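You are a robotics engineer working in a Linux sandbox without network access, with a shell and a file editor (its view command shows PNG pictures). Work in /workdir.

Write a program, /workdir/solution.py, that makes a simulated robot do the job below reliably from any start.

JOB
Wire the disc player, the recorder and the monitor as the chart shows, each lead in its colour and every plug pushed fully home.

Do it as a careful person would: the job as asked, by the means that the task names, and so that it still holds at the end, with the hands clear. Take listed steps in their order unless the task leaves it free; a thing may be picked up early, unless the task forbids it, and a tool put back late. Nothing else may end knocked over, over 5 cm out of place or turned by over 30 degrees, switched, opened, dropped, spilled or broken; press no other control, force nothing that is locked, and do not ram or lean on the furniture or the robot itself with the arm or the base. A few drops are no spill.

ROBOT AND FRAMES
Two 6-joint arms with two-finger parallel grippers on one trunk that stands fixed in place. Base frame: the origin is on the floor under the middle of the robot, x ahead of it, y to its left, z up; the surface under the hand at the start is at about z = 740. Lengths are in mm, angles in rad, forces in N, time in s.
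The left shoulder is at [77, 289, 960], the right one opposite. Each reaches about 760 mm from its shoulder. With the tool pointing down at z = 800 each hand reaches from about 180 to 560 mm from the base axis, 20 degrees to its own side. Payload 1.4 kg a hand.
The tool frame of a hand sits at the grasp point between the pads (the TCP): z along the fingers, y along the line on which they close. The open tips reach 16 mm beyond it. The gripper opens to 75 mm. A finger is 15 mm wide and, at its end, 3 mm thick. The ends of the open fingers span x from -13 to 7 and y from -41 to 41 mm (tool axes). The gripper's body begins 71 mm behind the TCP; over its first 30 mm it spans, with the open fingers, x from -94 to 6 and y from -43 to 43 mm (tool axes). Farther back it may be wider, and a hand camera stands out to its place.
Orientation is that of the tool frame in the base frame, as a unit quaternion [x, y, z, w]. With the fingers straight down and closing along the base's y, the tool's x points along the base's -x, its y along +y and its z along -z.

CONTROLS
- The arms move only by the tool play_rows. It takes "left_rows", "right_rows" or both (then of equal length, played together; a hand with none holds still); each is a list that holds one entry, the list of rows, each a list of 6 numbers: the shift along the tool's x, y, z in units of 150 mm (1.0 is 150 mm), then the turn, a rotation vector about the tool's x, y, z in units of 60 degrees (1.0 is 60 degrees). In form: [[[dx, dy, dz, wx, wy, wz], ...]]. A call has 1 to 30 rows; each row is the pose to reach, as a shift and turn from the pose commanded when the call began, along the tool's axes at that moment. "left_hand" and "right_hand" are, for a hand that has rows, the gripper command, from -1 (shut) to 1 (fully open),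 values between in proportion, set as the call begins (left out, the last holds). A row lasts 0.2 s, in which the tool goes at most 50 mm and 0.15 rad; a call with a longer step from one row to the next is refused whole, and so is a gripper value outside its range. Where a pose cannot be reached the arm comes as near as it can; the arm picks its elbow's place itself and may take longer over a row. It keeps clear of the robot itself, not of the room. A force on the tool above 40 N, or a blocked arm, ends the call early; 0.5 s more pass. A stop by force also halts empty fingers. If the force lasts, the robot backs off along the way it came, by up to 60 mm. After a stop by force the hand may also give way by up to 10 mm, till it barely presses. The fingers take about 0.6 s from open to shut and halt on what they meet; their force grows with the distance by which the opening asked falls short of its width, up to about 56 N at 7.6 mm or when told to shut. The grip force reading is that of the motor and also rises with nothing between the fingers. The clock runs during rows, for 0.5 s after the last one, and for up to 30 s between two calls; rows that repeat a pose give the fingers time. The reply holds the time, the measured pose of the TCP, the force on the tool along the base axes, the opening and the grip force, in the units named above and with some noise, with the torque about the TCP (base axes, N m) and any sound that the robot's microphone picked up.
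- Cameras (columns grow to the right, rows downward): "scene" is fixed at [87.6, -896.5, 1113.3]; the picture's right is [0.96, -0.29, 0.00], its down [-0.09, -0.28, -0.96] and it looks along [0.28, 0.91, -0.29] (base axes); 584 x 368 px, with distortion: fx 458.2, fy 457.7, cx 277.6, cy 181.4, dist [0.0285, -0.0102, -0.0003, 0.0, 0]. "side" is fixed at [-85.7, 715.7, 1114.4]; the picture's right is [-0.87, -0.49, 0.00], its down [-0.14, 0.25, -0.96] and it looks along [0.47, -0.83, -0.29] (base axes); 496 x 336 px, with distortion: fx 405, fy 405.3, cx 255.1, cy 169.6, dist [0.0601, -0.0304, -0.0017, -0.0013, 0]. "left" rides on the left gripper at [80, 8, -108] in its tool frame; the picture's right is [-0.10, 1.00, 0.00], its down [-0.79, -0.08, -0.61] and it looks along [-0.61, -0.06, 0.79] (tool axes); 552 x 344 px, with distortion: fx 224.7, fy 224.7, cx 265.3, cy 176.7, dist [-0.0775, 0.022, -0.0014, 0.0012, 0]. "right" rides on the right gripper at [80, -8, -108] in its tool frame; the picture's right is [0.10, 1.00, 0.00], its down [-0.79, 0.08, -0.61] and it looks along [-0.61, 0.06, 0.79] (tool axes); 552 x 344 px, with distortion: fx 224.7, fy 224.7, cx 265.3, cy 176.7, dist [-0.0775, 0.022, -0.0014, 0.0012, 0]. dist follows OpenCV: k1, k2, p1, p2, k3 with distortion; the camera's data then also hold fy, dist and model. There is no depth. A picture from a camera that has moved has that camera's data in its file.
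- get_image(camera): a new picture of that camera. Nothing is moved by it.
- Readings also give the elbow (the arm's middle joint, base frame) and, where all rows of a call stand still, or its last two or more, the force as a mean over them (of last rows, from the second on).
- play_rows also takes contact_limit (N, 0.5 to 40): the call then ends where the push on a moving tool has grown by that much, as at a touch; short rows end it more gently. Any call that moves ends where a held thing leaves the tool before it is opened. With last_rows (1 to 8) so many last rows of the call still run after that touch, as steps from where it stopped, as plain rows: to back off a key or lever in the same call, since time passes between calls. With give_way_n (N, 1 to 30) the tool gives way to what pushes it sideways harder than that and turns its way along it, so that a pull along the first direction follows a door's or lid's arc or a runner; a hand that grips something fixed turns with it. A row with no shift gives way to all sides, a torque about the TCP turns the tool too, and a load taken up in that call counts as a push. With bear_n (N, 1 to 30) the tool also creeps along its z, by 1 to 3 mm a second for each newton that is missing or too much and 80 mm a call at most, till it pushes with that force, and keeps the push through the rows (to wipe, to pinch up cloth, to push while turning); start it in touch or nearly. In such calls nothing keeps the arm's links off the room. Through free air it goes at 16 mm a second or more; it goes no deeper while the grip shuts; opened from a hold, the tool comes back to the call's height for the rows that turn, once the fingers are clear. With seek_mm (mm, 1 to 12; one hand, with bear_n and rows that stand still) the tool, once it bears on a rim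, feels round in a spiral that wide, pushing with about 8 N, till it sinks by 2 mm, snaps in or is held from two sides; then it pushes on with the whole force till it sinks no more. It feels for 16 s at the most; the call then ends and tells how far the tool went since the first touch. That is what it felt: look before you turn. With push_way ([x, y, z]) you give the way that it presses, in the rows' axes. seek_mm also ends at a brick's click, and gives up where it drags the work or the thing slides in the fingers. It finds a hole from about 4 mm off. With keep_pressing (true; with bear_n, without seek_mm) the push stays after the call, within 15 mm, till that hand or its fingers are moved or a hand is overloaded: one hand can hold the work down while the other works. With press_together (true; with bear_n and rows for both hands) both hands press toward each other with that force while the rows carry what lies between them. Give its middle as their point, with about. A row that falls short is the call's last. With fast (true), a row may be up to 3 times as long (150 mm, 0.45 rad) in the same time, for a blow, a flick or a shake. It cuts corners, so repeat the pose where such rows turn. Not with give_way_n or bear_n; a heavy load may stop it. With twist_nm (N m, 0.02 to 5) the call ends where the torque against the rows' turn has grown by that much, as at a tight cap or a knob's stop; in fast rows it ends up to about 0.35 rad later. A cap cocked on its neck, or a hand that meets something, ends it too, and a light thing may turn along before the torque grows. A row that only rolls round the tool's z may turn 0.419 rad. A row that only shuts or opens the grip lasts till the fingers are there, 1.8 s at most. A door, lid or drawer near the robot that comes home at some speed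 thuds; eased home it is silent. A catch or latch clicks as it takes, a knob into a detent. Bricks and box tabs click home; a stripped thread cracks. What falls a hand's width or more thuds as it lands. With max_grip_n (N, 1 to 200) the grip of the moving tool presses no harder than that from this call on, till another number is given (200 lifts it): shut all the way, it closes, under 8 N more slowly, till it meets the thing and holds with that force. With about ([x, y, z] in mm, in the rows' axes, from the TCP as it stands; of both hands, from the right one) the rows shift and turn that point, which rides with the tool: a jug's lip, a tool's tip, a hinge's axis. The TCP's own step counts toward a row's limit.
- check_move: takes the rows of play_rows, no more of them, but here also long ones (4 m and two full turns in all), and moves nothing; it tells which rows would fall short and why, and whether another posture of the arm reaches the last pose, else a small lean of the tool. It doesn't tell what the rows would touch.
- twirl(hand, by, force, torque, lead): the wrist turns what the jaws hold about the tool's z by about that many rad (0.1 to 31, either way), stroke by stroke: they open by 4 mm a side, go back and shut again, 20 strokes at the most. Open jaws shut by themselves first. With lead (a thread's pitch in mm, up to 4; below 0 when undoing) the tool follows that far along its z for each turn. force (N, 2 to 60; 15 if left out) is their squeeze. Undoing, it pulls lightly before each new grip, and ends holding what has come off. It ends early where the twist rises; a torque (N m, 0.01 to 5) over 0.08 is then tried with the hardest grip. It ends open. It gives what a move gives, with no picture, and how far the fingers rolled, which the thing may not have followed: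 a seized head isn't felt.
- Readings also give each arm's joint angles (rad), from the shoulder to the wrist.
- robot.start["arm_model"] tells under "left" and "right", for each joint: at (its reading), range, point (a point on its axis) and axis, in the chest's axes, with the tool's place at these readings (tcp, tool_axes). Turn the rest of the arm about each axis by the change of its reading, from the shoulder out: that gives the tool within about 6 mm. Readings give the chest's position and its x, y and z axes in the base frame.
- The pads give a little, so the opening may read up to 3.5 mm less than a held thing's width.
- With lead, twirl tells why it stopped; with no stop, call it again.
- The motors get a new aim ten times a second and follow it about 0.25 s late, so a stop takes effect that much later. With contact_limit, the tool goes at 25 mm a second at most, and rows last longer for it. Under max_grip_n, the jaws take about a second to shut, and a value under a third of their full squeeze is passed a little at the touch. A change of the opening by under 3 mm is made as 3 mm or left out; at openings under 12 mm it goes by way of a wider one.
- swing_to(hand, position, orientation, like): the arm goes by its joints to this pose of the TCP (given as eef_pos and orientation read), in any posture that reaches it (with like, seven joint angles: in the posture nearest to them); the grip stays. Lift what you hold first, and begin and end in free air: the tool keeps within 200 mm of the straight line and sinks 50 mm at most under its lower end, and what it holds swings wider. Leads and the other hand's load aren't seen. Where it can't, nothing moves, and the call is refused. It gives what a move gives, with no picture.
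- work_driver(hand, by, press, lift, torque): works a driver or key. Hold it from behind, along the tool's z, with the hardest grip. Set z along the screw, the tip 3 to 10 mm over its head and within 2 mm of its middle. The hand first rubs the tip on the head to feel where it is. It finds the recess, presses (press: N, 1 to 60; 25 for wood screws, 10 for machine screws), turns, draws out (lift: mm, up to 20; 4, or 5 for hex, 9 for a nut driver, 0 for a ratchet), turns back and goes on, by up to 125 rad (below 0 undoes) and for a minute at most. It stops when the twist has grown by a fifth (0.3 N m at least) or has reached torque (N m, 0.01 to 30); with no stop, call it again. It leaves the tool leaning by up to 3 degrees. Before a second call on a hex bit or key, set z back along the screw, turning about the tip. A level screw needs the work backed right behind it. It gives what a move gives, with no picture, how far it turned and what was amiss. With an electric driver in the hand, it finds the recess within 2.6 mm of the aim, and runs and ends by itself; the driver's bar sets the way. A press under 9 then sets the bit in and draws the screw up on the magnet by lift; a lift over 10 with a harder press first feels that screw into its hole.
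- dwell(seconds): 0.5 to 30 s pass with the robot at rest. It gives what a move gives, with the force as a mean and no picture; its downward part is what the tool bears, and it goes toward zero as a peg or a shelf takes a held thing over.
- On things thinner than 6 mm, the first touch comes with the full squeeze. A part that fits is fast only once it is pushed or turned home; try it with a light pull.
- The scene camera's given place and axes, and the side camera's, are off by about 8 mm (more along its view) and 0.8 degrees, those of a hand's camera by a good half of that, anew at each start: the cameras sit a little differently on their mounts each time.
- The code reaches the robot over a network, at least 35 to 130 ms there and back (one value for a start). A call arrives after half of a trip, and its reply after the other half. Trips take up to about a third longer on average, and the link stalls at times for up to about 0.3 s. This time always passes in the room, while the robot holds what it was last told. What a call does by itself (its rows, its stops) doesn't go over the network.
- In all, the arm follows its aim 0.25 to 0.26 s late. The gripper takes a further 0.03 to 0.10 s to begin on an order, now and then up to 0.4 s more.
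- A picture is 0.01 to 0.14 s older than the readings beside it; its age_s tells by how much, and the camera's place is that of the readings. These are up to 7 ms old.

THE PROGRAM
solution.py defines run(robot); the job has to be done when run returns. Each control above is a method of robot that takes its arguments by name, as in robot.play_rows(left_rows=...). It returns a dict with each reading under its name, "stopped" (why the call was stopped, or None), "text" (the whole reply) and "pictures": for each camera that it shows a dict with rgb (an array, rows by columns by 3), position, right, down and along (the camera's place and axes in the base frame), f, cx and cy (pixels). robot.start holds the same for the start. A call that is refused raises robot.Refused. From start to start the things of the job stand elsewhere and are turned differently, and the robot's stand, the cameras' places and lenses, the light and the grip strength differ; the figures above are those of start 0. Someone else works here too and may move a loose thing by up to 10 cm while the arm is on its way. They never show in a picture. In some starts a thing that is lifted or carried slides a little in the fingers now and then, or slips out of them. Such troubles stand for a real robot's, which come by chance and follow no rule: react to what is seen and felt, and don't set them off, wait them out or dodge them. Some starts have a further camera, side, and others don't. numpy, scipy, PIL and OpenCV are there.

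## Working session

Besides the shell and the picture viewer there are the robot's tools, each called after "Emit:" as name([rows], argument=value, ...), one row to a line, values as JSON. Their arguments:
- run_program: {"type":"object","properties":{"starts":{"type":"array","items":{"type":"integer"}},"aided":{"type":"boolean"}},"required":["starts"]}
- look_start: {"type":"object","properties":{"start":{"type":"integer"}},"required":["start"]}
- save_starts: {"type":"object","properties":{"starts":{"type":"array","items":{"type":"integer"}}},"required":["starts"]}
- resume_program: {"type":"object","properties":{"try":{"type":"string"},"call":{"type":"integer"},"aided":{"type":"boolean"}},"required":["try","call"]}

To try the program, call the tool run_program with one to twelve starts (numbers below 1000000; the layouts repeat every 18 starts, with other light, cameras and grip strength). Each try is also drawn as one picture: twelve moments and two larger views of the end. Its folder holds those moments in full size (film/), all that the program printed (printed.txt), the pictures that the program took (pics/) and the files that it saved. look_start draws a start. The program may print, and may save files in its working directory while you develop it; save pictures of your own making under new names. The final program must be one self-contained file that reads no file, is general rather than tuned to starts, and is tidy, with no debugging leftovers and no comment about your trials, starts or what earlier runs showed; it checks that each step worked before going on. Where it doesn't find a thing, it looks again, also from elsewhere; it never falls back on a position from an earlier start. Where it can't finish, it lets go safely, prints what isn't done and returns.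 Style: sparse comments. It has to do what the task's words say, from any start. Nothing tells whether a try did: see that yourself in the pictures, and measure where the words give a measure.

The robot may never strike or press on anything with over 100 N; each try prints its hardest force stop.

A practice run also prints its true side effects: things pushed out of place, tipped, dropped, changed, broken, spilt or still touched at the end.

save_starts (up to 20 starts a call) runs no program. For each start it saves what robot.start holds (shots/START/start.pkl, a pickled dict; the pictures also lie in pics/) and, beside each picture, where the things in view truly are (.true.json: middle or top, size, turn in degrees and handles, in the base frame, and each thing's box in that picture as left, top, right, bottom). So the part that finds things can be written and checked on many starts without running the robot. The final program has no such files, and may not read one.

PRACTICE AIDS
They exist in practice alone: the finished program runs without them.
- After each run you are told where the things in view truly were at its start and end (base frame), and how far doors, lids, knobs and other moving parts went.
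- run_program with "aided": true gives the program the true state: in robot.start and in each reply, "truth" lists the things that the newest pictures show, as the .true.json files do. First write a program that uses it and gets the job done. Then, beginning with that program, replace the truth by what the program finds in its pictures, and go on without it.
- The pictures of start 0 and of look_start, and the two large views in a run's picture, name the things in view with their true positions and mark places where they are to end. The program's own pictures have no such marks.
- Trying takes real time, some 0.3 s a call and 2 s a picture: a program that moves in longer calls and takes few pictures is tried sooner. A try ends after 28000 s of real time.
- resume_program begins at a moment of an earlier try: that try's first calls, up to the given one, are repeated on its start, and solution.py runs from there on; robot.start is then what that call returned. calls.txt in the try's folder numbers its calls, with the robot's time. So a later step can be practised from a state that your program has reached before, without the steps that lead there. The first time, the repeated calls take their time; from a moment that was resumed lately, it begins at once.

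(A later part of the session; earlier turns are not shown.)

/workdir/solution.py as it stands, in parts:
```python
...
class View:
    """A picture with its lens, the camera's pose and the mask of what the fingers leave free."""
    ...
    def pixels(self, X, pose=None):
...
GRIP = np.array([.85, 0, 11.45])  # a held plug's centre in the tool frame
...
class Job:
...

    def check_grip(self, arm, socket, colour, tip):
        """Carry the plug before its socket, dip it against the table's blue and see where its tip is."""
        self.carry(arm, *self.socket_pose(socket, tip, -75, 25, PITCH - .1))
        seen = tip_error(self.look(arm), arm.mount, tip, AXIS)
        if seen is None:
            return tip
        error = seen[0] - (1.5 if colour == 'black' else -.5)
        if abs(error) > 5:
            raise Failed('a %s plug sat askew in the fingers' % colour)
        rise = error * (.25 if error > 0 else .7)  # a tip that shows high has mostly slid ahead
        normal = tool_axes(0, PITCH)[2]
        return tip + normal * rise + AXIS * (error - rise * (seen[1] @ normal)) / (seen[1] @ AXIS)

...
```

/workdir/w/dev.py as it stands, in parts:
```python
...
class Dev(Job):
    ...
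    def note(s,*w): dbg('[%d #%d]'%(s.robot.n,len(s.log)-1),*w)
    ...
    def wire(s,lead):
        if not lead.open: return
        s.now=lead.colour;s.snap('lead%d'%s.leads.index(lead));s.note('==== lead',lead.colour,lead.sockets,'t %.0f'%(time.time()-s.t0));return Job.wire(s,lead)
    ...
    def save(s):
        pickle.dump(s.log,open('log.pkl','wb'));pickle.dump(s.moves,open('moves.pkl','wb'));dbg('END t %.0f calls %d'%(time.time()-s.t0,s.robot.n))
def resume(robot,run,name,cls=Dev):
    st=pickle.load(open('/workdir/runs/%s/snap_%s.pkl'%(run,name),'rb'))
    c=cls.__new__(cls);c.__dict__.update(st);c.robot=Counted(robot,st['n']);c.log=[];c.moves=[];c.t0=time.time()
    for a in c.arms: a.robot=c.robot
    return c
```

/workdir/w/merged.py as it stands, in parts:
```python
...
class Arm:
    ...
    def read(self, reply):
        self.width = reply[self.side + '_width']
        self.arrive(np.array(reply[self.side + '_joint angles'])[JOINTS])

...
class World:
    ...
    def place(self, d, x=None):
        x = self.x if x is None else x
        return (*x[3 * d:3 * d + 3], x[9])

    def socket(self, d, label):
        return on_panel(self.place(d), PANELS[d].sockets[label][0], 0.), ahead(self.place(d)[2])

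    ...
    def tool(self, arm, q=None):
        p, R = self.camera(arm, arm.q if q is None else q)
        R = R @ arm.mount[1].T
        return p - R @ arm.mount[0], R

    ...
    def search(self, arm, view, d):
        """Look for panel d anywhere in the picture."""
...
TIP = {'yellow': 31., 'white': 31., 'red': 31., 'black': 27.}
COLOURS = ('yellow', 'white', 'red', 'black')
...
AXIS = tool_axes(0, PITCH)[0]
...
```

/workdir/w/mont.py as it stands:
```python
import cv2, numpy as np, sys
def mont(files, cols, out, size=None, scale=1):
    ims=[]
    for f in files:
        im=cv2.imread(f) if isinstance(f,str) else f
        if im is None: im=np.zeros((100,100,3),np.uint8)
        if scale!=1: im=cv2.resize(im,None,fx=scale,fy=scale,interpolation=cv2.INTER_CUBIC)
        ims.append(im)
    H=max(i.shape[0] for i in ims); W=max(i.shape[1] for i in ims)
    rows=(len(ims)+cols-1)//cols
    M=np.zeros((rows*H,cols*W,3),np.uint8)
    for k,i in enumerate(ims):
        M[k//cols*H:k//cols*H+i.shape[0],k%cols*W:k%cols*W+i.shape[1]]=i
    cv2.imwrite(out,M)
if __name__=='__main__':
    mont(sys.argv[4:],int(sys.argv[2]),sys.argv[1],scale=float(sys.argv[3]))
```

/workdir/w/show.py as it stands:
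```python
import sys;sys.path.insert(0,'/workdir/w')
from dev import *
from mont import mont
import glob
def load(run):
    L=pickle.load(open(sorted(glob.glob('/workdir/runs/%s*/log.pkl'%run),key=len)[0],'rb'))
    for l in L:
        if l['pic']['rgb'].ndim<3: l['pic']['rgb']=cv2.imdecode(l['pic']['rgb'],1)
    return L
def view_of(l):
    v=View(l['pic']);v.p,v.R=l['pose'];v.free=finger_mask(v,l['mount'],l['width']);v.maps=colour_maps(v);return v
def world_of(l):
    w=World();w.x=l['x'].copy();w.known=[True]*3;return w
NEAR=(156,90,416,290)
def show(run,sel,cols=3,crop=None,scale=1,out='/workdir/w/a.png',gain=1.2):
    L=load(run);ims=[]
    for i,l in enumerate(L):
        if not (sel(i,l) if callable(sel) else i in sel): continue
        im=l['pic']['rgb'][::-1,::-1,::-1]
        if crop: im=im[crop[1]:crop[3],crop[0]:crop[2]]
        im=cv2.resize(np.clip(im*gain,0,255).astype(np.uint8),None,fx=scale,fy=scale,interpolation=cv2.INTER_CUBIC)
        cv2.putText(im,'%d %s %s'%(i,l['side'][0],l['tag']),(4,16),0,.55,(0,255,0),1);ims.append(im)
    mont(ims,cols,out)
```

View /workdir/runs/029_start7/film.png

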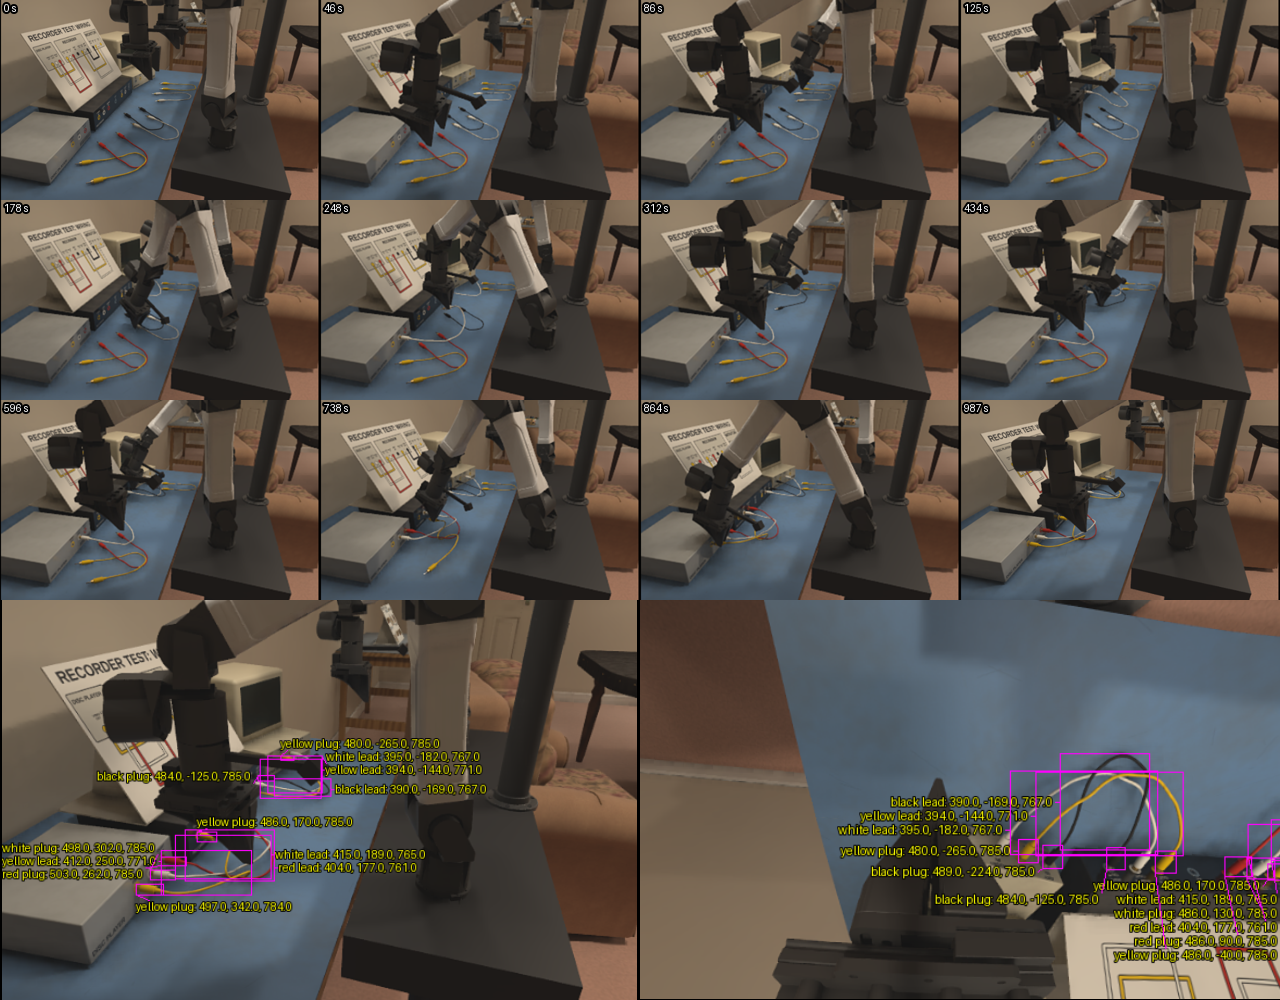

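```bash
cd /workdir; ls runs/029_start7 runs/029_start7/film | head -40; head -30 runs/029_start7/calls.txt; du -sh runs; df -h /workdir | tail -1
```

```text
runs/029_start7:
calls.txt
film
film.png
pics
printed.txt
solution.py

runs/029_start7/film:
00_0s.png
01_46s.png
02_86s.png
03_125s.png
04_178s.png
05_248s.png
06_312s.png
07_434s.png
08_596s.png
09_738s.png
10_864s.png
11_987s.png
1 5.9 s play_rows
2 9.7 s play_rows
3 9.7 s get_image
4 17.4 s play_rows
5 17.5 s get_image
6 23.6 s play_rows
7 23.7 s get_image
8 30.7 s play_rows
9 30.7 s get_image
10 38.7 s play_rows
11 38.7 s get_image
12 42.9 s play_rows
13 43.0 s get_image
14 46.1 s play_rows
15 46.2 s get_image
16 50.1 s play_rows
17 50.1 s get_image
18 53.6 s play_rows
19 53.7 s get_image
20 59.9 s play_rows
21 65.2 s play_rows
22 65.3 s get_image
23 69.6 s play_rows
24 69.7 s get_image
25 73.6 s play_rows
26 73.6 s get_image
27 77.6 s play_rows
28 77.6 s get_image
29 81.2 s play_rows
30 81.3 s get_image
1.8G	runs
/dev/vda        252G  3.3G   78G   4% /
```

```bash
cd /workdir/w; grep -l seek_mm *.py ../runs/*/solution.py 2>/dev/null | head; cat held.py; cat > t30.py <<'E'
from show import *
import sys
ims=[]
for run in sys.argv[1:]:
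    L=load(run)
    for i,l in enumerate(L):
        if l['tag']=='check_grip':
            im=l['pic']['rgb'][::-1,::-1,::-1]
            v=View(l['pic']);c=v.pixels(GRIP,l['mount']);x,y=int(551-c[0]),int(343-c[1])
            im=im[y-45:y+45,x-30:x+30]
            im=cv2.resize(np.clip(im*1.3,0,255).astype(np.uint8),None,fx=3,fy=3,interpolation=cv2.INTER_CUBIC)
            cv2.putText(im,'%s %d'%(run[-2:],i),(4,16),0,.55,(0,255,0),1);ims.append(im)
mont(ims[:32],8,'/workdir/w/a.png')
E
python3 t30.py 028_start0 028_start2
```

```text
from show import *
def held(run,idx,col):
    L=load(run)
    for i in idx:
        l=L[i];p,R=l['tool'];T=[t for t in l['truth'] if t['name']==col+' plug']
        if not T: continue
        t=min(T,key=lambda t:np.linalg.norm(np.array(t['centre'])-p-[0,20,0]))
        print(i,l['tag'],p,'pitch %.0f'%np.degrees(np.arcsin(-R[2,0])),'w',l['width'],t['centre'],'d',np.array(t['centre'])-p,'yaw',t['yaw'],'tilt',t['tilt'])
if __name__=='__main__':
    idx=eval(sys.argv[2]);held(sys.argv[1],idx,sys.argv[3]);show(sys.argv[1],idx,cols=4,crop=(186,110,386,270),scale=2)
```

View /workdir/w/a.png

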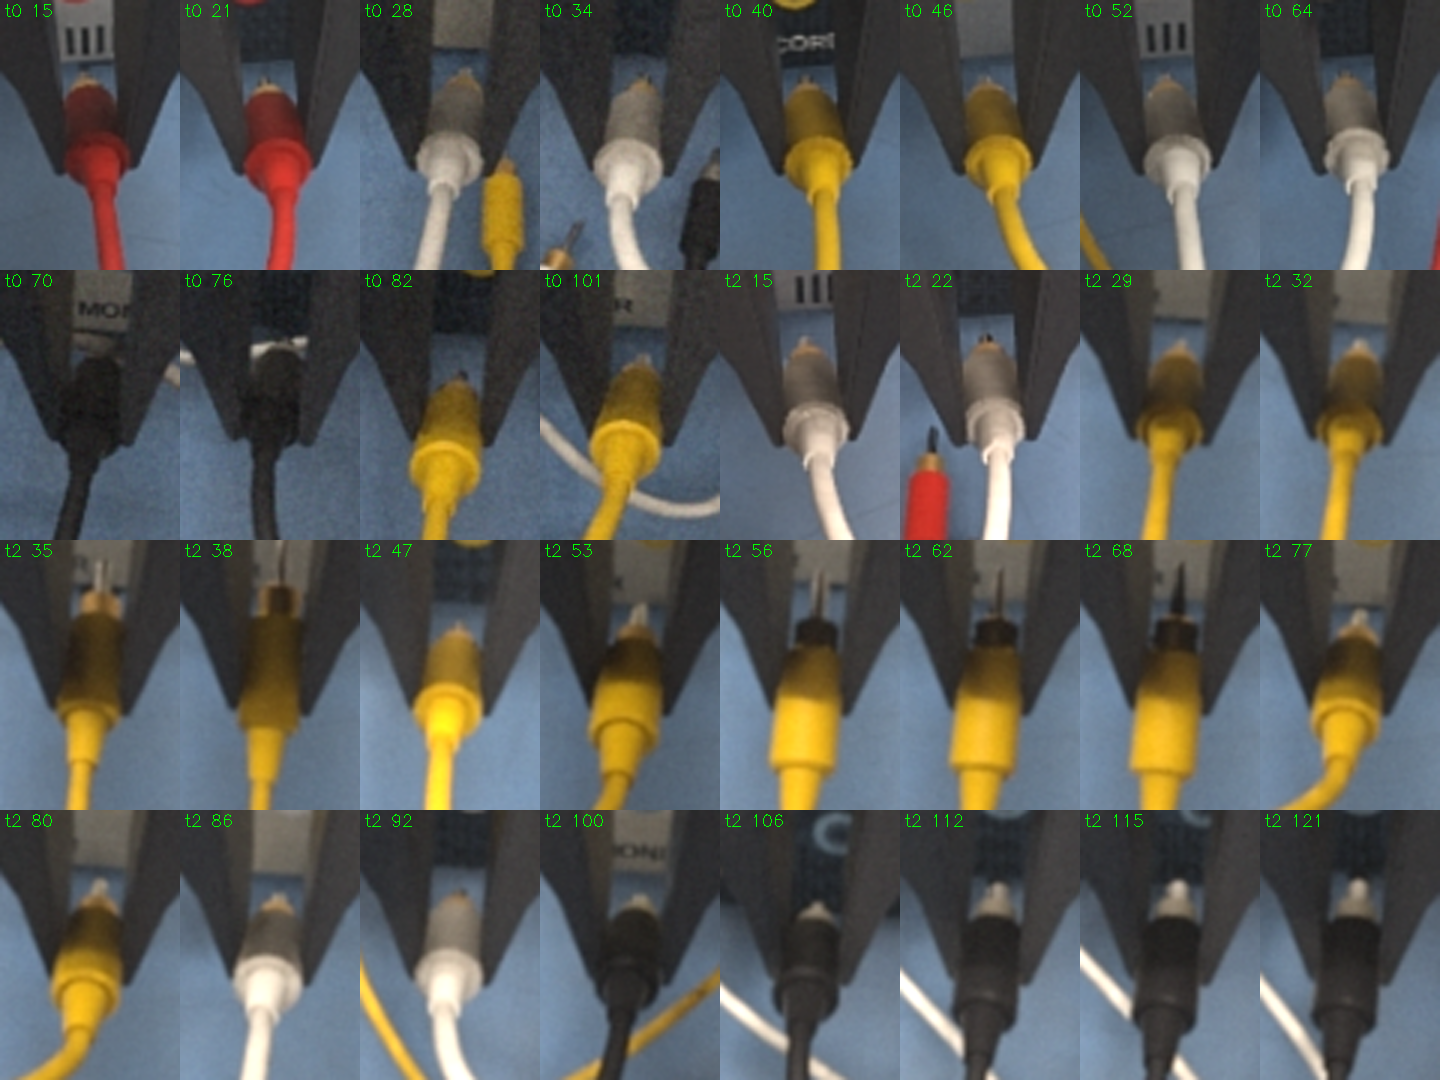

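```bash
cd /workdir/w; grep -l bear_n *.py ../runs/*/solution.py 2>/dev/null | head; cat t15.py; cat rep.py seg.py mont.py; python3 - <<'E'
from show import *
L=load('028_start2')
l=L[35]
for t in l['truth']: print({k:v for k,v in t.items()})
E
```

```text
from show import *
import re
rows=[]
for run in sys.argv[1:]:
  for d in sorted(glob.glob('/workdir/runs/%s*'%run)):
    name=d.split('/')[-1];L=load(name+'/../'+name);txt=open(d+'/dbg.txt').read()
    old=name<'024'
    for blk in re.split(r'\] next ',txt)[1:]:
        m=re.search(r'#(\d+)\] held \[(.*?)\]',blk);r=re.search(r"#(\d+)\] RESULT (\(.*?\)) (\w+)",blk);o=re.findall(r'#(\d+)\] offset',blk)
        if not(m and r and o) or blk.startswith('lay') or r[3]!='heard': continue
        sock=eval(r[2]);c=np.array(m[2].split(),float);i0=int(m[1])+1;col=L[i0]['lead']
        s=(c-GRIP)@AXIS;l=L[i0+1];w=world_of(l);spot,way=w.socket(*sock);B=np.array([way,np.cross(UP,way),UP])
        tip=GRIP+AXIS*TIP[col];v=view_of(L[i0]);e=tip_error(v,L[i0]['mount'],tip,AXIS)
        p,R=l['tool']
        def near(l,X):
            T=[t for t in l['truth'] or [] if t['name']==col+' plug']
            return min(T,key=lambda t:np.linalg.norm(t['centre']-X)) if T else None
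        end=L[min(int(r[1])+1,len(L)-1)];w2=world_of(end);t2=near(end,spot)
        if t2 is None or abs(t2['centre'][2]-785)>1 or np.linalg.norm(w2.socket(*sock)[0]-spot)>2.5: continue
        t=near(l,np.array(t2['centre'])-way*37)
        home=TIP[col]-18.5
        true=B@(np.array(t['centre'])-t2['centre'])+[home,0,0]
        if abs(true[0]+25)>12: continue
        true[2]+=np.sin(np.radians(t['tilt']-90))*22
        err=true-B@(p+R@tip-spot)
        st=re.findall(r'push 9 0.0 \[ *(\S+)',blk)[0]
        print(st,len(o),name[2:],col[0],l['side'][0],'s %5.1f'%s,'e %5.1f'%(e[0] if e else np.nan),'err',err,'tilt',t['tilt']-90,'yaw %.0f'%(t['yaw']-t2['yaw']),'w',l['width'])
        rows.append([s,e[0] if e else np.nan,*err,col=='black'])
A=np.array(rows);A=A[~np.isnan(A[:,1])&(A[:,5]==0)];np.set_printoptions(precision=2)
print('mean',A.mean(0),'sd',A.std(0));print(np.corrcoef(A[:,:5].T))
X=np.c_[A[:,:2],np.ones(len(A))]
for k in (2,3,4):
    b=np.linalg.lstsq(X,A[:,k],rcond=None)[0];print(k,b,(X@b-A[:,k]).std())
import sys,re,glob
for d in sorted(glob.glob('/workdir/runs/%s*'%sys.argv[1])):
    try: t=open(d+'/dbg.txt').read()
    except: continue
    ok=len(re.findall('RESULT.*heard',t));print('=====',d.split('/')[-1],'heard',ok,re.findall('END.*',t),'max F',re.findall(r'push (\S+) .*SNAP\n.*push.*SNAP',t))
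    for l in t.split('\n'):
        if re.search('FAILED|PUT OFF|SILENT|sideways|stopped in|thud|lay_anew|out of reach',l): print('  ',l[:190])
import sys,re,glob
d=sorted(glob.glob('/workdir/runs/%s*'%sys.argv[1]),key=len)[0];a,b=int(sys.argv[2]),int(sys.argv[3]);n=0;out=[]
for l in open(d+'/dbg.txt').read().split('\n'):
    m=re.match(r'\[(\d+) ',l) or re.match(r' *TEXT (\d+)',l)
    if m: n=int(m[1])
    if a<=n<=b and not l.startswith('SNAP'):
        l=re.sub(r'(\d\.\d)\d+',r'\1',l) if 'push' in l or 'sideways' in l else l
        l=re.sub(r' +',' ',l).replace('[ ','[')
        if 'TEXT' in l: l=l[:80]
        if ' push ' in l and out and ' push ' in out[-1]: out[-1]+=' | '+l.split(' push ')[1]
        else: out.append(l[:220])
print('\n'.join(out))
import cv2, numpy as np, sys
def mont(files, cols, out, size=None, scale=1):
    ims=[]
    for f in files:
        im=cv2.imread(f) if isinstance(f,str) else f
        if im is None: im=np.zeros((100,100,3),np.uint8)
        if scale!=1: im=cv2.resize(im,None,fx=scale,fy=scale,interpolation=cv2.INTER_CUBIC)
        ims.append(im)
    H=max(i.shape[0] for i in ims); W=max(i.shape[1] for i in ims)
    rows=(len(ims)+cols-1)//cols
    M=np.zeros((rows*H,cols*W,3),np.uint8)
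    for k,i in enumerate(ims):
        M[k//cols*H:k//cols*H+i.shape[0],k%cols*W:k%cols*W+i.shape[1]]=i
    cv2.imwrite(out,M)
if __name__=='__main__':
    mont(sys.argv[4:],int(sys.argv[2]),sys.argv[1],scale=float(sys.argv[3]))
{'name': 'yellow lead', 'centre': [369.0, 351.0, 743.0], 'corners': [[429.0, 417.0, 746.0], [310.0, 355.0, 742.0], [330.0, 304.0, 742.0], [457.0, 342.0, 746.0]], 'top_z': 746.0}
{'name': 'yellow plug', 'centre': [453.0, 426.0, 746.0], 'size': [13.0, 13.0, 56.0], 'yaw': -69.0, 'tilt': 90, 'foot_top_z': [740.0, 753.0]}
{'name': 'yellow plug', 'centre': [482.0, 352.0, 746.0], 'size': [13.0, 13.0, 56.0], 'yaw': -69.0, 'tilt': 90, 'foot_top_z': [740.0, 753.0]}
{'name': 'white lead', 'centre': [446.0, 212.0, 762.0], 'corners': [[510.0, 300.0, 785.0], [419.0, 258.0, 755.0], [425.0, 161.0, 747.0], [510.0, 130.0, 785.0]], 'top_z': 785.0}
{'name': 'white plug', 'centre': [536.0, 300.0, 785.0], 'size': [13.0, 13.0, 56.0], 'yaw': -89.0, 'tilt': 90, 'foot_top_z': [778.0, 792.0]}
{'name': 'white plug', 'centre': [536.0, 130.0, 785.0], 'size': [13.0, 13.0, 56.0], 'yaw': -90.0, 'tilt': 90, 'foot_top_z': [777.0, 793.0]}
{'name': 'red lead', 'centre': [366.0, 195.0, 743.0], 'corners': [[445.0, 230.0, 746.0], [313.0, 226.0, 742.0], [316.0, 170.0, 742.0], [444.0, 155.0, 746.0]], 'top_z': 746.0}
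{'name': 'red plug', 'centre': [471.0, 228.0, 747.0], 'size': [13.0, 13.0, 56.0], 'yaw': -93.0, 'tilt': 90, 'foot_top_z': [740.0, 753.0]}
{'name': 'red plug', 'centre': [470.0, 154.0, 747.0], 'size': [13.0, 13.0, 56.0], 'yaw': -93.0, 'tilt': 90, 'foot_top_z': [739.0, 754.0]}
{'name': 'black lead', 'centre': [358.0, 135.0, 747.0], 'corners': [[349.0, 189.0, 749.0], [307.0, 128.0, 743.0], [376.0, 36.0, 746.0], [457.0, 146.0, 752.0]], 'top_z': 753.0}
{'name': 'black plug', 'centre': [477.0, 134.0, 748.0], 'size': [13.0, 13.0, 52.0], 'yaw': -119.0, 'tilt': 81, 'foot_top_z': [737.0, 759.0]}
{'name': 'black plug', 'centre': [392.0, 18.0, 747.0], 'size': [13.0, 13.0, 52.0], 'yaw': -138.0, 'tilt': 90, 'foot_top_z': [740.0, 753.0]}
{'name': 'yellow lead', 'centre': [354.0, -226.0, 766.0], 'corners': [[442.0, -176.0, 746.0], [302.0, -212.0, 744.0], [302.0, -259.0, 764.0], [416.0, -263.0, 822.0]], 'top_z': 822.0}
{'name': 'yellow plug', 'centre': [467.0, -170.0, 747.0], 'size': [13.0, 13.0, 56.0], 'yaw': -76.0, 'tilt': 90, 'foot_top_z': [738.0, 755.0]}
{'name': 'yellow plug', 'centre': [442.0, -264.0, 825.0], 'size': [13.0, 13.0, 56.0], 'yaw': -89.0, 'tilt': 94, 'foot_top_z': [815.0, 834.0]}
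{'name': 'white lead', 'centre': [243.0, -94.0, 742.0], 'corners': [[316.0, -49.0, 746.0], [201.0, -60.0, 739.0], [197.0, -122.0, 738.0], [321.0, -128.0, 746.0]], 'top_z': 746.0}
```

```bash
cd /workdir/w; cat > t31.py <<'E'
from show import *
import re,os
def collect():
    S=[]
    for d in sorted(glob.glob('/workdir/runs/02[3-9]*')+glob.glob('/workdir/runs/03*')):
        if not os.path.exists(d+'/log.pkl'): continue
        L=pickle.load(open(d+'/log.pkl','rb'))
        for i,l in enumerate(L):
            if l['tag']!='check_grip' or not l['truth'] or not l.get('lead'): continue
            p,R=l['tool'];col=l['lead'];T=[t for t in l['truth'] if t['name']==col+' plug']
            if not T: continue
            t=min(T,key=lambda t:np.linalg.norm(np.array(t['centre'])-p-R@GRIP))
            if np.linalg.norm(np.array(t['centre'])-p-R@GRIP)>45 or t['centre'][2]<795: continue
            l['pic']['rgb']=cv2.imdecode(l['pic']['rgb'],1)
            tilt=t['tilt']-90-np.degrees(np.arcsin((R@AXIS)[2]))
            S.append(dict(run=d.split('/')[-1],i=i,l={k:l[k] for k in('pic','pose','mount','width','tool','side')},col=col,tilt=tilt,dz=t['centre'][2]-740-((p+R@GRIP)[2]-l['x'][9]+45),t=t))
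    pickle.dump(S,open('held.pkl','wb'));return S
if __name__=='__main__':
    S=collect();print(len(S))
    for c in COLOURS: print(c,np.array([s['tilt'] for s in S if s['col']==c]).round(0).astype(int))
E
python3 t31.py
```

```text
117
yellow [ 0 -1  0  0 -1  0  1  0  1  0  0  0  0  0  0  0 -1 -1  0  0  0  0  1  1 27 45  0 10 39 42 47  7  7  1  0  0 -8 -8  1  0  0  0  0  0  0 -6  1 -1]
white [  1   0   0   1  -1   0   0   0 -14 -13  -9  -9   1   1   0  -1   1   0   1   0   1  -4]
red [-1  0  1  0  0  0  0  0  0  0  0  0  0  0  0 -2 -8 -8 -8 -8 -1  0  2  3]
black [ 1  0  0  0  0  1 -2  0  0  0  0  0  0 13 15 17 -6 -1  0 -3  0  0  1]
```

```bash
cd /workdir/w; python3 - <<'E'
import re,glob
for d in sorted(glob.glob('/workdir/runs/028*')):
    t=open(d+'/dbg.txt').read()
    for blk in re.split(r'\] next ',t)[1:]:
        if not blk.startswith('connect') or 'push' not in blk: continue
        n=blk.count('] tip');np_=blk.count(' push ')
        col=re.search(r'<(\w+)',blk)[1];arm=re.search(r'(left|right)',blk)[1];sock=re.search(r"\(\((\d), '(.*?)'",blk)
        held=re.search(r'\[(\d+) #(\d+)\] held \[(.*?)\] (\S+)',blk)
        s=''
        for l in blk.split('\n'):
            if '] tip' in l: s+=' TIP '+l.split('tip')[1].strip()[:5]
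            m=re.search(r'push (\S+) \S+ \[ *(\S+) +(\S+) +(\S+) *\] *(SNAP)?',l)
            if m and (m[1] in('3','9','12','18','28','-11') or m[5]): s+=' %s:%s'%(m[1],m[2])+(',%s,%s'%(m[3],m[4]) if m[1]=='9' else '')+('!' if m[5] else '')
            if 'sideways' in l: s+=' side'+l.split('sideways')[1][:4]
        s=re.sub(r'(! \S+!)+','!',s)
        print(d[-1:],held[1],'#'+held[2],col[0],arm[0],sock[1],'w'+held[4],s[:230 if n>1 or np_>12 else 90])
E
```

```text
0 35 #14 r l 0 w11.3  TIP 0.0 3:4. 9:10.,0.8,0.5 12:14.4!
0 61 #20 r l 1 w11.3  TIP -0.25 3:4.9 9:11.7,1.4,1.4 12:13.7!
0 91 #27 w r 2 w11.3  TIP 1.75 3:7.3 9:12.7,1.2,1.1 12:13.3 16:16.4!
0 121 #33 w r 1 w11.3  TIP 0.0 3:3.6 9:8.,0.3,0.8 12:8.3 18:12.!
0 151 #39 y l 1 w11.3  TIP 0.25 3:3.4 9:8.,1.6,1.3 12:9.5 18:13.1!
0 182 #45 y l 0 w11.3  TIP 0.0 3:3.5 9:9.4,1.3,1.4 12:13.6!
0 209 #51 w l 0 w11.3  TIP 0.25 3:3.9 9:9.,1.1,1.8 12:13.5!
0 263 #63 w l 1 w11.6  TIP 1.5 3:3.5 9:11.9,1.4,1.!
0 292 #69 b r 2 w11.3  TIP None 3:0.8 9:1.7,1.6,0.9 side 1.3 12:4.3 18:7.8!
0 327 #75 b r 1 w11.3  TIP None 3:-2.1 9:-0.,0.7,0.9 side 2.2 12:0.6 16:4.3!
0 358 #81 y r 1 w11.3  TIP -4.25 3:-3.1 9:3.5,0.2,3.9 side 0.9 12:5.3 18:6.2 28:4.6 12:7.3 18:6.7 12:4.9 18:4.2 -11:2.6
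0 465 #100 y r 2 w11.6  TIP -0.75 3:6.2 9:10.8,1.4,0.8 12:11.7 14:15.!
1 37 #15 w r 1 w11.8  TIP 0.0 3:4.2 9:12.3,-0.2,1.2!
1 69 #24 w r 2 w11.4  TIP -1.0 3:4.1 9:4.3,0.4,3. side 8.4 TIP -1.0 3:3.9 9:4.1,1.3,3. side 7.2 TIP -1.0 3:8.1 9:13.5,0.6,2.6 12:16.7 14:17.5!
1 127 #36 b r 2 w11.4  TIP 0.75 3:3.4 9:4.8,1.8,0.5 12:6.9 18:9.3!
1 158 #42 b r 1 w11.4  TIP 0.75 3:2. 9:3.5,-0.6,1. side 2.8 12:3.9 16:7.1!
1 189 #48 w l 0 w11.4  TIP -1.75 3:2.5 9:11.2,0.4,1.9 12:13.6!
1 217 #54 w l 1 w11.8  TIP -0.75 3:1.7 9:6.,2.1,1.6 12:7.6 18:10.7!
1 246 #60 r l 0 w11.4  TIP -1.5 3:3.4 9:7.2,0.9,1.3 12:13.2!
1 274 #66 r r 1 w11.4  TIP -1.25 3:3.4 9:8.6,-2.1,1.2 12:12.6!
1 302 #72 y l 1 w11.4  TIP -1.75 3:4. 9:10.1,2.3,0.7 12:11.2 14:14.1!
1 330 #78 y l 0 w11.4  TIP -1.25 3:2.2 9:6.8,0.6,0.7 12:7.9 16:11.1!
1 362 #86 y r 1 w11.4  TIP 0.5 3:2.1 9:5.6,-0.7,1.5 12:7.9 18:9.7!
1 394 #92 y r 2 w11.8  TIP -0.75 3:4. 9:10.7,1.1,1. 12:12.9 16:15.7!
2 35 #14 w l 0 w11.4  TIP 1.0 3:0.1 9:5.8,0.1,3. 12:6.9 18:6.6 28:3.6 12:8.3 14:11.!
2 75 #21 w l 1 w11.0  TIP 0.75 3:2. 9:5.7,1.6,2.1 12:7.2 18:6.7 28:3.9 12:7.2 18:9.6!
2 115 #28 y r 2 w11.4  TIP -0.5 3:3.6 9:4.2,0.3,3.7 side 6.3 TIP -0.25 3:4.8 9:5.1,0.8,3.1 12:5.1 18:4. TIP None 3:9.3 9:8.9,1.5,1.3 12:9.2 18:10.6 TIP None 3:20.2 9:24.1,2.2,14.5 side 4.5 12:26. 18:25.7 12:25.5 18:24.2 12:25.3 18:24.9
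2 232 #46 y r 1 w11.4  TIP -0.25 3:2.3 9:7.5,-0.7,2.1 12:8.5 14:12.2!
2 260 #52 y r 2 w11.8  TIP None 3:11.9 9:11.1,2.2,1.9 12:11.1 18:11.3 TIP None 3:22.8 9:24.6,2.,13.8 side 1.3 12:24. 18:23.3 12:22.7 18:21.7 12:22.9 18:21.9 TIP None 3:17.9 9:19.3,1.4,5.9 side 3.9 12:19.7 18:19.1 28:21. 12:17.8 18:16.7 12:19.2 18:17.7 
2 434 #76 y r 2 w11.4  TIP None 3:8.7 9:9.,2.4,5.8 side 4.5 12:9.2 18:8.2 TIP None 3:8.9 9:8.6,1.,2.9 12:8.6 18:7.7 28:11.9 -11:13.4
2 496 #85 w r 2 w11.4  TIP 0.5 3:6.2 9:11.1,0.6,1.2 12:16.2!
2 524 #91 w r 1 w11.4  TIP -0.25 3:0.7 9:6.7,-0.,2.3 12:7.3 18:6.9 20:10.4!
2 561 #99 b r 2 w11.4  TIP -0.25 3:5.4 9:6.6,1.1,0.5 12:7.4 18:10.7!
2 594 #105 b r 1 w11.4  TIP None 3:-1. 9:-0.5,0.5,0.5 side 1.5 12:-0.6 18:-1.3 28:-2.4 12:-2.3 18:0.8 28:5. 12:2.3 18:1. 28:-1.7 TIP None 3:-0.1 9:0.3,0.1,1.3 side 2.3 12:-0. 18:1.3 28:7.1 TIP None 3:2. 9:1.4,1.,0.2 side 2.1 12:0.9 18:0.6 28:-1.2 12:-1.
2 798 #135 b r 1 w11.4  TIP None 3:-4.3 9:-4.6,0.6,1.5 side 1.8 12:-3.6 18:-4.7 28:-7.4 12:-1.3 18:-1.5 28:1.7!
2 846 #142 r l 0 w11.4  TIP -0.75 3:2.8 9:7.3,0.4,1.6 12:8.7 16:11.1!
2 875 #148 r l 1 w11.4  TIP -0.75 3:1.5 9:9.1,1.7,2.2 12:13.3!
2 902 #154 y l 1 w11.4  TIP -0.5 3:4.5 9:10.5,1.5,1.9 12:13.2!
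2 930 #160 y l 0 w11.4  TIP -0.5 3:1.5 9:7.,-0.9,2. 12:11.8!
4 35 #14 y r 1 w11.7  TIP 0.25 3:3. 9:8.6,-0.2,1.9 12:9.3 16:12.3!
4 66 #20 y r 2 w11.7  TIP -0.25 3:-0.9 9:-1.7,0.2,-0.5 side 6.8 TIP -0.25 3:2.8 9:3.8,-0.,1.8 side 1.8 12:4.1 18:3. 28:6.8 12:2.7 18:2.3 12:8.7 14:9.7!
4 151 #36 w r 1 w11.7  TIP -0.25 3:3.6 9:8.5,-0.5,1.7 12:10.6 14:13.1!
4 180 #43 w r 2 w11.7  TIP 0.0 3:6.5 9:13.2,0.3,1.1 12:17.8!
4 208 #49 b r 2 w11.7  TIP 1.75 3:-0.5 9:-0.4,-0.4,0.3 side 3.0 12:-0.5 18:-0.7 28:-2.3 12:3.2 18:1.9 22:4.5!
4 254 #56 b r 1 w11.7  TIP 1.0 3:-1.4 9:-0.9,-1.2,0.2 side 3.0 12:-0.8 18:-1.6 28:-3.4 12:1.2 18:4.3!
4 298 #63 r l 0 w11.4  TIP -0.25 3:2.3 9:6.1,-0.4,1.3 12:7.9 16:10.4!
4 326 #69 r l 1 w11.7  TIP -1.0 3:3.9 9:8.8,1.,1.1 12:13.5!
4 352 #75 y l 1 w11.4  TIP 0.25 3:4.5 9:9.5,0.4,1.3 12:13.5!
4 379 #81 y l 0 w11.7  TIP -0.25 3:3.5 9:7.6,-0.1,0.7 12:8.8 14:10.4!
5 37 #15 w r 2 w12.0  TIP 0.0 3:5.1 9:4.3,0.,3.3 side 7.9 TIP 0.0 3:5.1 9:4.6,0.1,4. 12:5. 18:3.2 20:15.8!
5 85 #25 w r 1 w11.9  TIP -0.75 3:2.8 9:8.3,-1.3,2. 12:8.9 14:12.1!
5 114 #31 w l 0 w12.0  TIP 0.75 3:1.2 9:5.,1.1,2.2 12:7.6 16:10.3!
5 144 #37 w l 1 w11.6  TIP -0.75 3:3.3 9:7.4,0.3,2.2 12:8.6 16:12.!
5 175 #44 r l 0 w12.0  TIP -1.25 3:2.7 9:7.,0.,1. 12:12.3!
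5 202 #50 r l 1 w11.6  TIP -2.0 3:3.1 9:8.4,0.5,0.7 12:12.5!
5 229 #56 y l 1 w12.0  TIP -1.0 3:3.5 9:7.,1.,0.7 12:8.9 18:12.1!
5 260 #62 y l 0 w11.8  TIP -1.0 3:3.2 9:7.1,0.,1.4 12:12.2!
5 286 #68 b r 2 w12.0  TIP 0.0 3:3.4 9:3.7,-0.4,1.3 side 2.3 12:6.2 18:8.3 20:9.2!
5 320 #74 b r 1 w11.8  TIP 2.0 3:-0.1 9:1.6,-0.9,1.7 side 3.1 12:2.4 16:5.7!
5 350 #80 y r 2 w12.0  TIP 1.75 3:5.6 9:9.7,1.3,1.8 12:10.3 18:13.5!
5 513 #112 y r 1 w11.9  TIP 0.0 3:2.6 9:7.6,-2.1,2. 12:8.8 16:10.7!
6 46 #19 w r 1 w11.5  TIP -0.25 3:4.2 9:9.5,-2.4,1.7 12:10.9 18:14.4!
6 77 #26 w r 2 w11.5  TIP 0.5 3:5.4 9:11.5,0.2,1.8 12:13.2 18:16.3!
6 107 #32 y l 0 w11.5  TIP -0.5 3:2.6 9:5.5,0.7,1.4 12:7.6 18:9.4!
6 137 #38 y l 1 w11.5  TIP -2.5 3:-1.3 9:3.6,1.5,2. side 0.1 12:3.4 18:2.5 28:-0.9 12:3.1 18:1.9 28:5.6 12:6.7 18:5.4 24:6.5!
6 194 #46 w l 0 w11.5  TIP -0.75 3:0.7 9:5.9,0.2,1.4 12:7.7 14:9.4!
6 223 #52 w l 1 w11.9  TIP -1.75 3:0.6 9:1.4,1.,2.6 side -0. 12:4.7 18:3.9 24:7.1!
6 258 #58 r l 0 w11.5  TIP 2.0 3:-3.1 9:-3.4,0.7,-0.6 side 5.3 TIP 1.25 3:-3.5 9:-4.6,-0.3,-1.5 side 5.8 TIP 0.75 3:-5. 9:-5.3,-0.5,-0.8 side 5.6 TIP 0.5 3:-5.2 9:-6.,-1.5,-2. side 5.1
6 331 #73 r l 1 w11.5  TIP -1.75 3:3.4 9:8.4,2.2,1.7 12:10.9!
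6 358 #79 r l 0 w11.5  TIP 3.0 3:6.7 9:12.9,-0.5,3.6 12:14.1 18:12.7 28:10.6 12:15.3 18:13.9 28:16.9 12:15.5 18:13.6 28:11.1 -11:-76.9 TIP 3.0 3:6.3 9:6.3,-1.6,3.2 12:5.4 18:11.5 28:8.8 12:9.5 18:8.4 28:11.3 12:12.5 18:11.2 28:8. TIP 3.5 3:6.7 9:6.8,-2
6 520 #100 b r 2 w11.5  TIP None 3:3.4 9:6.3,-1.5,1.6 12:7.3 16:10.!
6 550 #106 b r 1 w11.5  TIP 2.75 3:-0.7 9:1.2,-2.6,1.5 side 4.2 12:2.3 18:5.7!
6 582 #112 y r 1 w11.5  TIP 0.0 3:4.6 9:11.6,-3.2,2.1 12:13.7 14:17.1!
6 611 #118 y r 2 w11.5  TIP 0.5 3:6.4 9:11.,-0.4,2.1 12:11.6 14:15.4!
```

```bash
cd /workdir/w; ls ../runs/028_start2/*.pkl | head -50 | xargs -n1 basename | tr '\n' ' '; python3 seg.py 028_start2 20 114; cat > ../solution.py <<'E'
import sys; sys.path.insert(0,'/workdir/w')
from dev import *
class X(Dev):
    def press(s,arm,socket,tip,force,*a,**k):
        r=Dev.press(s,arm,socket,tip,force,*a,**k)
        T=s.robot.get_image(camera=arm.side)['truth'];spot=s.world.socket(*socket)[0]
        t=min((t for t in T if t['name']==s.now+' plug'),key=lambda t:np.linalg.norm(np.array(t['centre'])-spot))
        p,R=s.world.tool(arm)
        s.note('   true',t['centre'],'tilt',t['tilt']-90,'yaw',t['yaw']+90,'tool pitch %.1f yaw %.1f roll %.1f'%(np.degrees(np.arcsin((R@AXIS)[2])),np.degrees(np.arctan2(*(R@AXIS)[1::-1])-s.world.place(socket[0])[2]),np.degrees(R[2,1])),t['foot_top_z'])
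        return r
def run(robot):
    c=resume(robot,'028_start2','lead2',X)
    try: c.wire(c.leads[2])
    finally: c.save()
E
grep SNAP\ lead ../runs/028_start2/dbg.txt
```

```text
log.pkl moves.pkl snap_lead0.pkl snap_lead1.pkl snap_lead2.pkl snap_lead3.pkl snap_lead4.pkl snap_lead5.pkl snap_p106.pkl snap_p222.pkl snap_p251.pkl snap_p26.pkl snap_p425.pkl snap_p487.pkl snap_p515.pkl snap_p546.pkl snap_p584.pkl snap_p66.pkl snap_p746.pkl snap_p755.pkl snap_p763.pkl snap_p773.pkl snap_p788.pkl snap_p837.pkl snap_p865.pkl snap_p893.pkl snap_p921.pkl [26 #11] found [<black 377 25 -26° w2.66>, <red 452 153 -2° w2.56>, <white 334 -124 6° w2.30>, <white 327 -44 1° w2.19>, <yellow 454 -172 16° w2.01>, <white 470 34 -6° w1.84>, <red 456 233 -5° w1.60>, <yellow 437 429 22°
[26 #11] order [('white', 0), ('yellow', 1), ('white', 1), ('black', 1), ('red', 0), ('yellow', 0)] 1.6967309270420032
[26 #11] ==== lead white ((0, 'LEFT OUT'), (1, 'LEFT IN')) t 75
[28 #12] refind [<white 479 113 -10° w0.72>, <white 467 33 -7° w0.65>, <white 333 -122 7° w0.60>, <white 326 -44 -169° w0.31>]
[28 #12] next connect <white 479 113 -10° w1.40> False left [0. 28.] ((0, 'LEFT OUT'),)
[30 #13] seen [<white 479 113 -9° w0.72>]
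[30 #13] shift [0. 0. 0.]
[33 #14] seen [<white 479 113 -9° w0.54>]
[33 #14] fouling 0
[35 #14] held [-0.1 0.5 12.5] 11.4
[41 #15] tip 1.0
[45 #17] offset [-9. -0.8 0.6]
[46 #17] last [-5.4 -0.5 -0. ]
[48 #17] push 3 0.0 [0.1 -0.2 0.5]  | 6 0.0 [2.1 0.1 1.9]  | 9 0.0 [5.8 0.1 3. ]  | 12 1.7 [6.9 0.1 2.6]  | 14 4.0 [6.7 -0.1 2.3]  | 16 6.3 [6.5 0.1 1.6]  | 18 8.6 [6.6 0.3 1.5]  | 20 10.9 [5.8 0.1 0.3]  | 22 13.2 [5. 0.1 -0.6]  | 24 15.5 [4.4 0.5 -1.3]  | 26 17.8 [4.3 0.7 -1.7]  | 28 20.1 [3.6 0.8 -1.7]  | 12 1.7 [8.3 -0.2 -0.4] 
 TEXT 63 None ['heard: snap']
[63 #18] push 14 4.0 [11. -0.2 -1.3] SNAP
[64 #18] RESULT (0, 'LEFT OUT') heard stall 5.8 end [13. -0.1 -2.1]
[68 #19] refind [<white 446 75 -48° w0.66>, <white 330 -43 6° w0.44>, <white 338 -123 5° w0.31>, <white 529 329 172° w0.16>, <white 608 552 83° w0.07>]
[68 #19] next connect <white 446 75 -48° w1.84> False left [0. 28.] ((1, 'LEFT IN'),)
[70 #20] seen [<white 446 76 -50° w0.70>]
[70 #20] shift [0. 0. 0.]
[73 #21] seen [<white 446 76 -49° w0.23>]
[73 #21] fouling 0
[75 #21] held [-2.5 0.5 12.9] 11.0
[79 #22] tip 0.75
[83 #24] offset [-10.2 -0.4 -0.4]
[84 #24] last [-4.4 0.1 -0.6]
[86 #24] push 3 0.0 [2. 0.5 1.2]  | 6 0.0 [2.4 1.2 1.8]  | 9 0.0 [5.7 1.6 2.1]  | 12 0.5 [7.2 2.3 2.3]  | 14 2.8 [7.6 2.6 2.6]  | 16 5.1 [6.7 2.7 0.9]  | 18 7.4 [6.7 3. 0.2]  | 20 9.7 [6.1 2.9 -1.1]  | 22 12.0 [5.8 2.8 -1. ]  | 24 14.3 [5.2 3.9 -1.9]  | 26 16.6 [4.7 3.9 -1.9]  | 28 18.9 [3.9 4. -2.4]  | 12 0.5 [7.2 -0.7 -1.1]  | 14 2.8 [7.4 -0.5 -0.7]  | 16 5.1 [6.7 -0. -1.3] 
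 TEXT 103 None ['heard: snap']
[103 #25] push 18 7.4 [9.6 -0.2 -2.3] SNAP
[104 #25] RESULT (1, 'LEFT IN') heard stall 5.7 end [13.5 -1. -2.2]
[106 #25] order [('yellow', 1), ('white', 1), ('black', 1), ('red', 0), ('yellow', 0)] 0.8156123608357717
[106 #25] ==== lead yellow ((1, 'VIDEO OUT'), (2, 'VIDEO IN')) t 239
[108 #26] refind [<yellow 456 -168 18° w0.61>, <yellow 481 -244 17° w0.56>]
[108 #26] next connect <yellow 481 -244 17° w1.17> False right [0. 28.] ((2, 'VIDEO IN'),)
[110 #27] seen [<yellow 479 -245 18° w0.72>]
[110 #27] shift [0. 0. 0.]
[113 #28] seen [<yellow 483 -244 18° w0.42>]
[113 #28] fouling 0
SNAP lead2 call 26
SNAP lead5 call 106
SNAP lead1 call 487
SNAP lead4 call 546
SNAP lead0 call 837
SNAP lead3 call 893
```

```bash
cd /workdir; cat solution.py | head -20
```

```text
import sys; sys.path.insert(0,'/workdir/w')
from dev import *
class X(Dev):
    def press(s,arm,socket,tip,force,*a,**k):
        r=Dev.press(s,arm,socket,tip,force,*a,**k)
        T=s.robot.get_image(camera=arm.side)['truth'];spot=s.world.socket(*socket)[0]
        t=min((t for t in T if t['name']==s.now+' plug'),key=lambda t:np.linalg.norm(np.array(t['centre'])-spot))
        p,R=s.world.tool(arm)
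        s.note('   true',t['centre'],'tilt',t['tilt']-90,'yaw',t['yaw']+90,'tool pitch %.1f yaw %.1f roll %.1f'%(np.degrees(np.arcsin((R@AXIS)[2])),np.degrees(np.arctan2(*(R@AXIS)[1::-1])-s.world.place(socket[0])[2]),np.degrees(R[2,1])),t['foot_top_z'])
        return r
def run(robot):
    c=resume(robot,'028_start2','lead2',X)
    try: c.wire(c.leads[2])
    finally: c.save()
```

Emit:
resume_program(try="028_start2", call=26, aided=true)

```text
start 2: the program ran to its end; ended at 198 s after 117 calls; force stops 0; side effects: none; picture: runs/030_start2/film.png
truly, at the start (base frame, mm): yellow lead middle [369.0, 351.0, 743.0]; yellow plug middle [453.0, 426.0, 746.0], turned -69.0 degrees; yellow plug middle [482.0, 352.0, 746.0], turned -69.0 degrees; white lead middle [389.0, 83.0, 743.0]; white plug middle [495.0, 107.0, 746.0], turned -99.0 degrees; white plug middle [483.0, 28.0, 746.0], turned -99.0 degrees; red lead middle [365.0, 194.0, 743.0]; red plug middle [471.0, 228.0, 746.0], turned -93.0 degrees; red plug middle [467.0, 148.0, 746.0], turned -93.0 degrees; black lead middle [316.0, 94.0, 744.0]; black plug middle [423.0, 90.0, 747.0], turned -112.0 degrees; black plug middle [391.0, 17.0, 746.0], turned -114.0 degrees; yellow lead middle [379.0, -245.0, 743.0]; yellow plug middle [467.0, -175.0, 746.0], turned -73.0 degrees; yellow plug middle [491.0, -251.0, 746.0], turned -73.0 degrees; white lead middle [243.0, -94.0, 742.0]
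truly, at the end (base frame, mm): yellow lead middle [369.0, 351.0, 743.0]; yellow plug middle [453.0, 426.0, 746.0], turned -69.0 degrees; yellow plug middle [482.0, 352.0, 746.0], turned -69.0 degrees; white lead middle [446.0, 212.0, 762.0]; white plug middle [535.0, 300.0, 785.0], turned -89.0 degrees; white plug middle [536.0, 130.0, 785.0], turned -90.0 degrees; red lead middle [366.0, 195.0, 743.0]; red plug middle [471.0, 228.0, 747.0], turned -93.0 degrees; red plug middle [471.0, 157.0, 746.0], turned -91.0 degrees; black lead middle [354.0, 133.0, 747.0]; black plug middle [475.0, 139.0, 748.0], turned -115.0 degrees; black plug middle [392.0, 19.0, 747.0], turned -135.0 degrees; yellow lead middle [379.0, -245.0, 743.0]; yellow plug middle [467.0, -175.0, 746.0], turned -73.0 degrees; yellow plug middle [491.0, -251.0, 746.0], turned -73.0 degrees; white lead middle [243.0, -94.0, 742.0]
```

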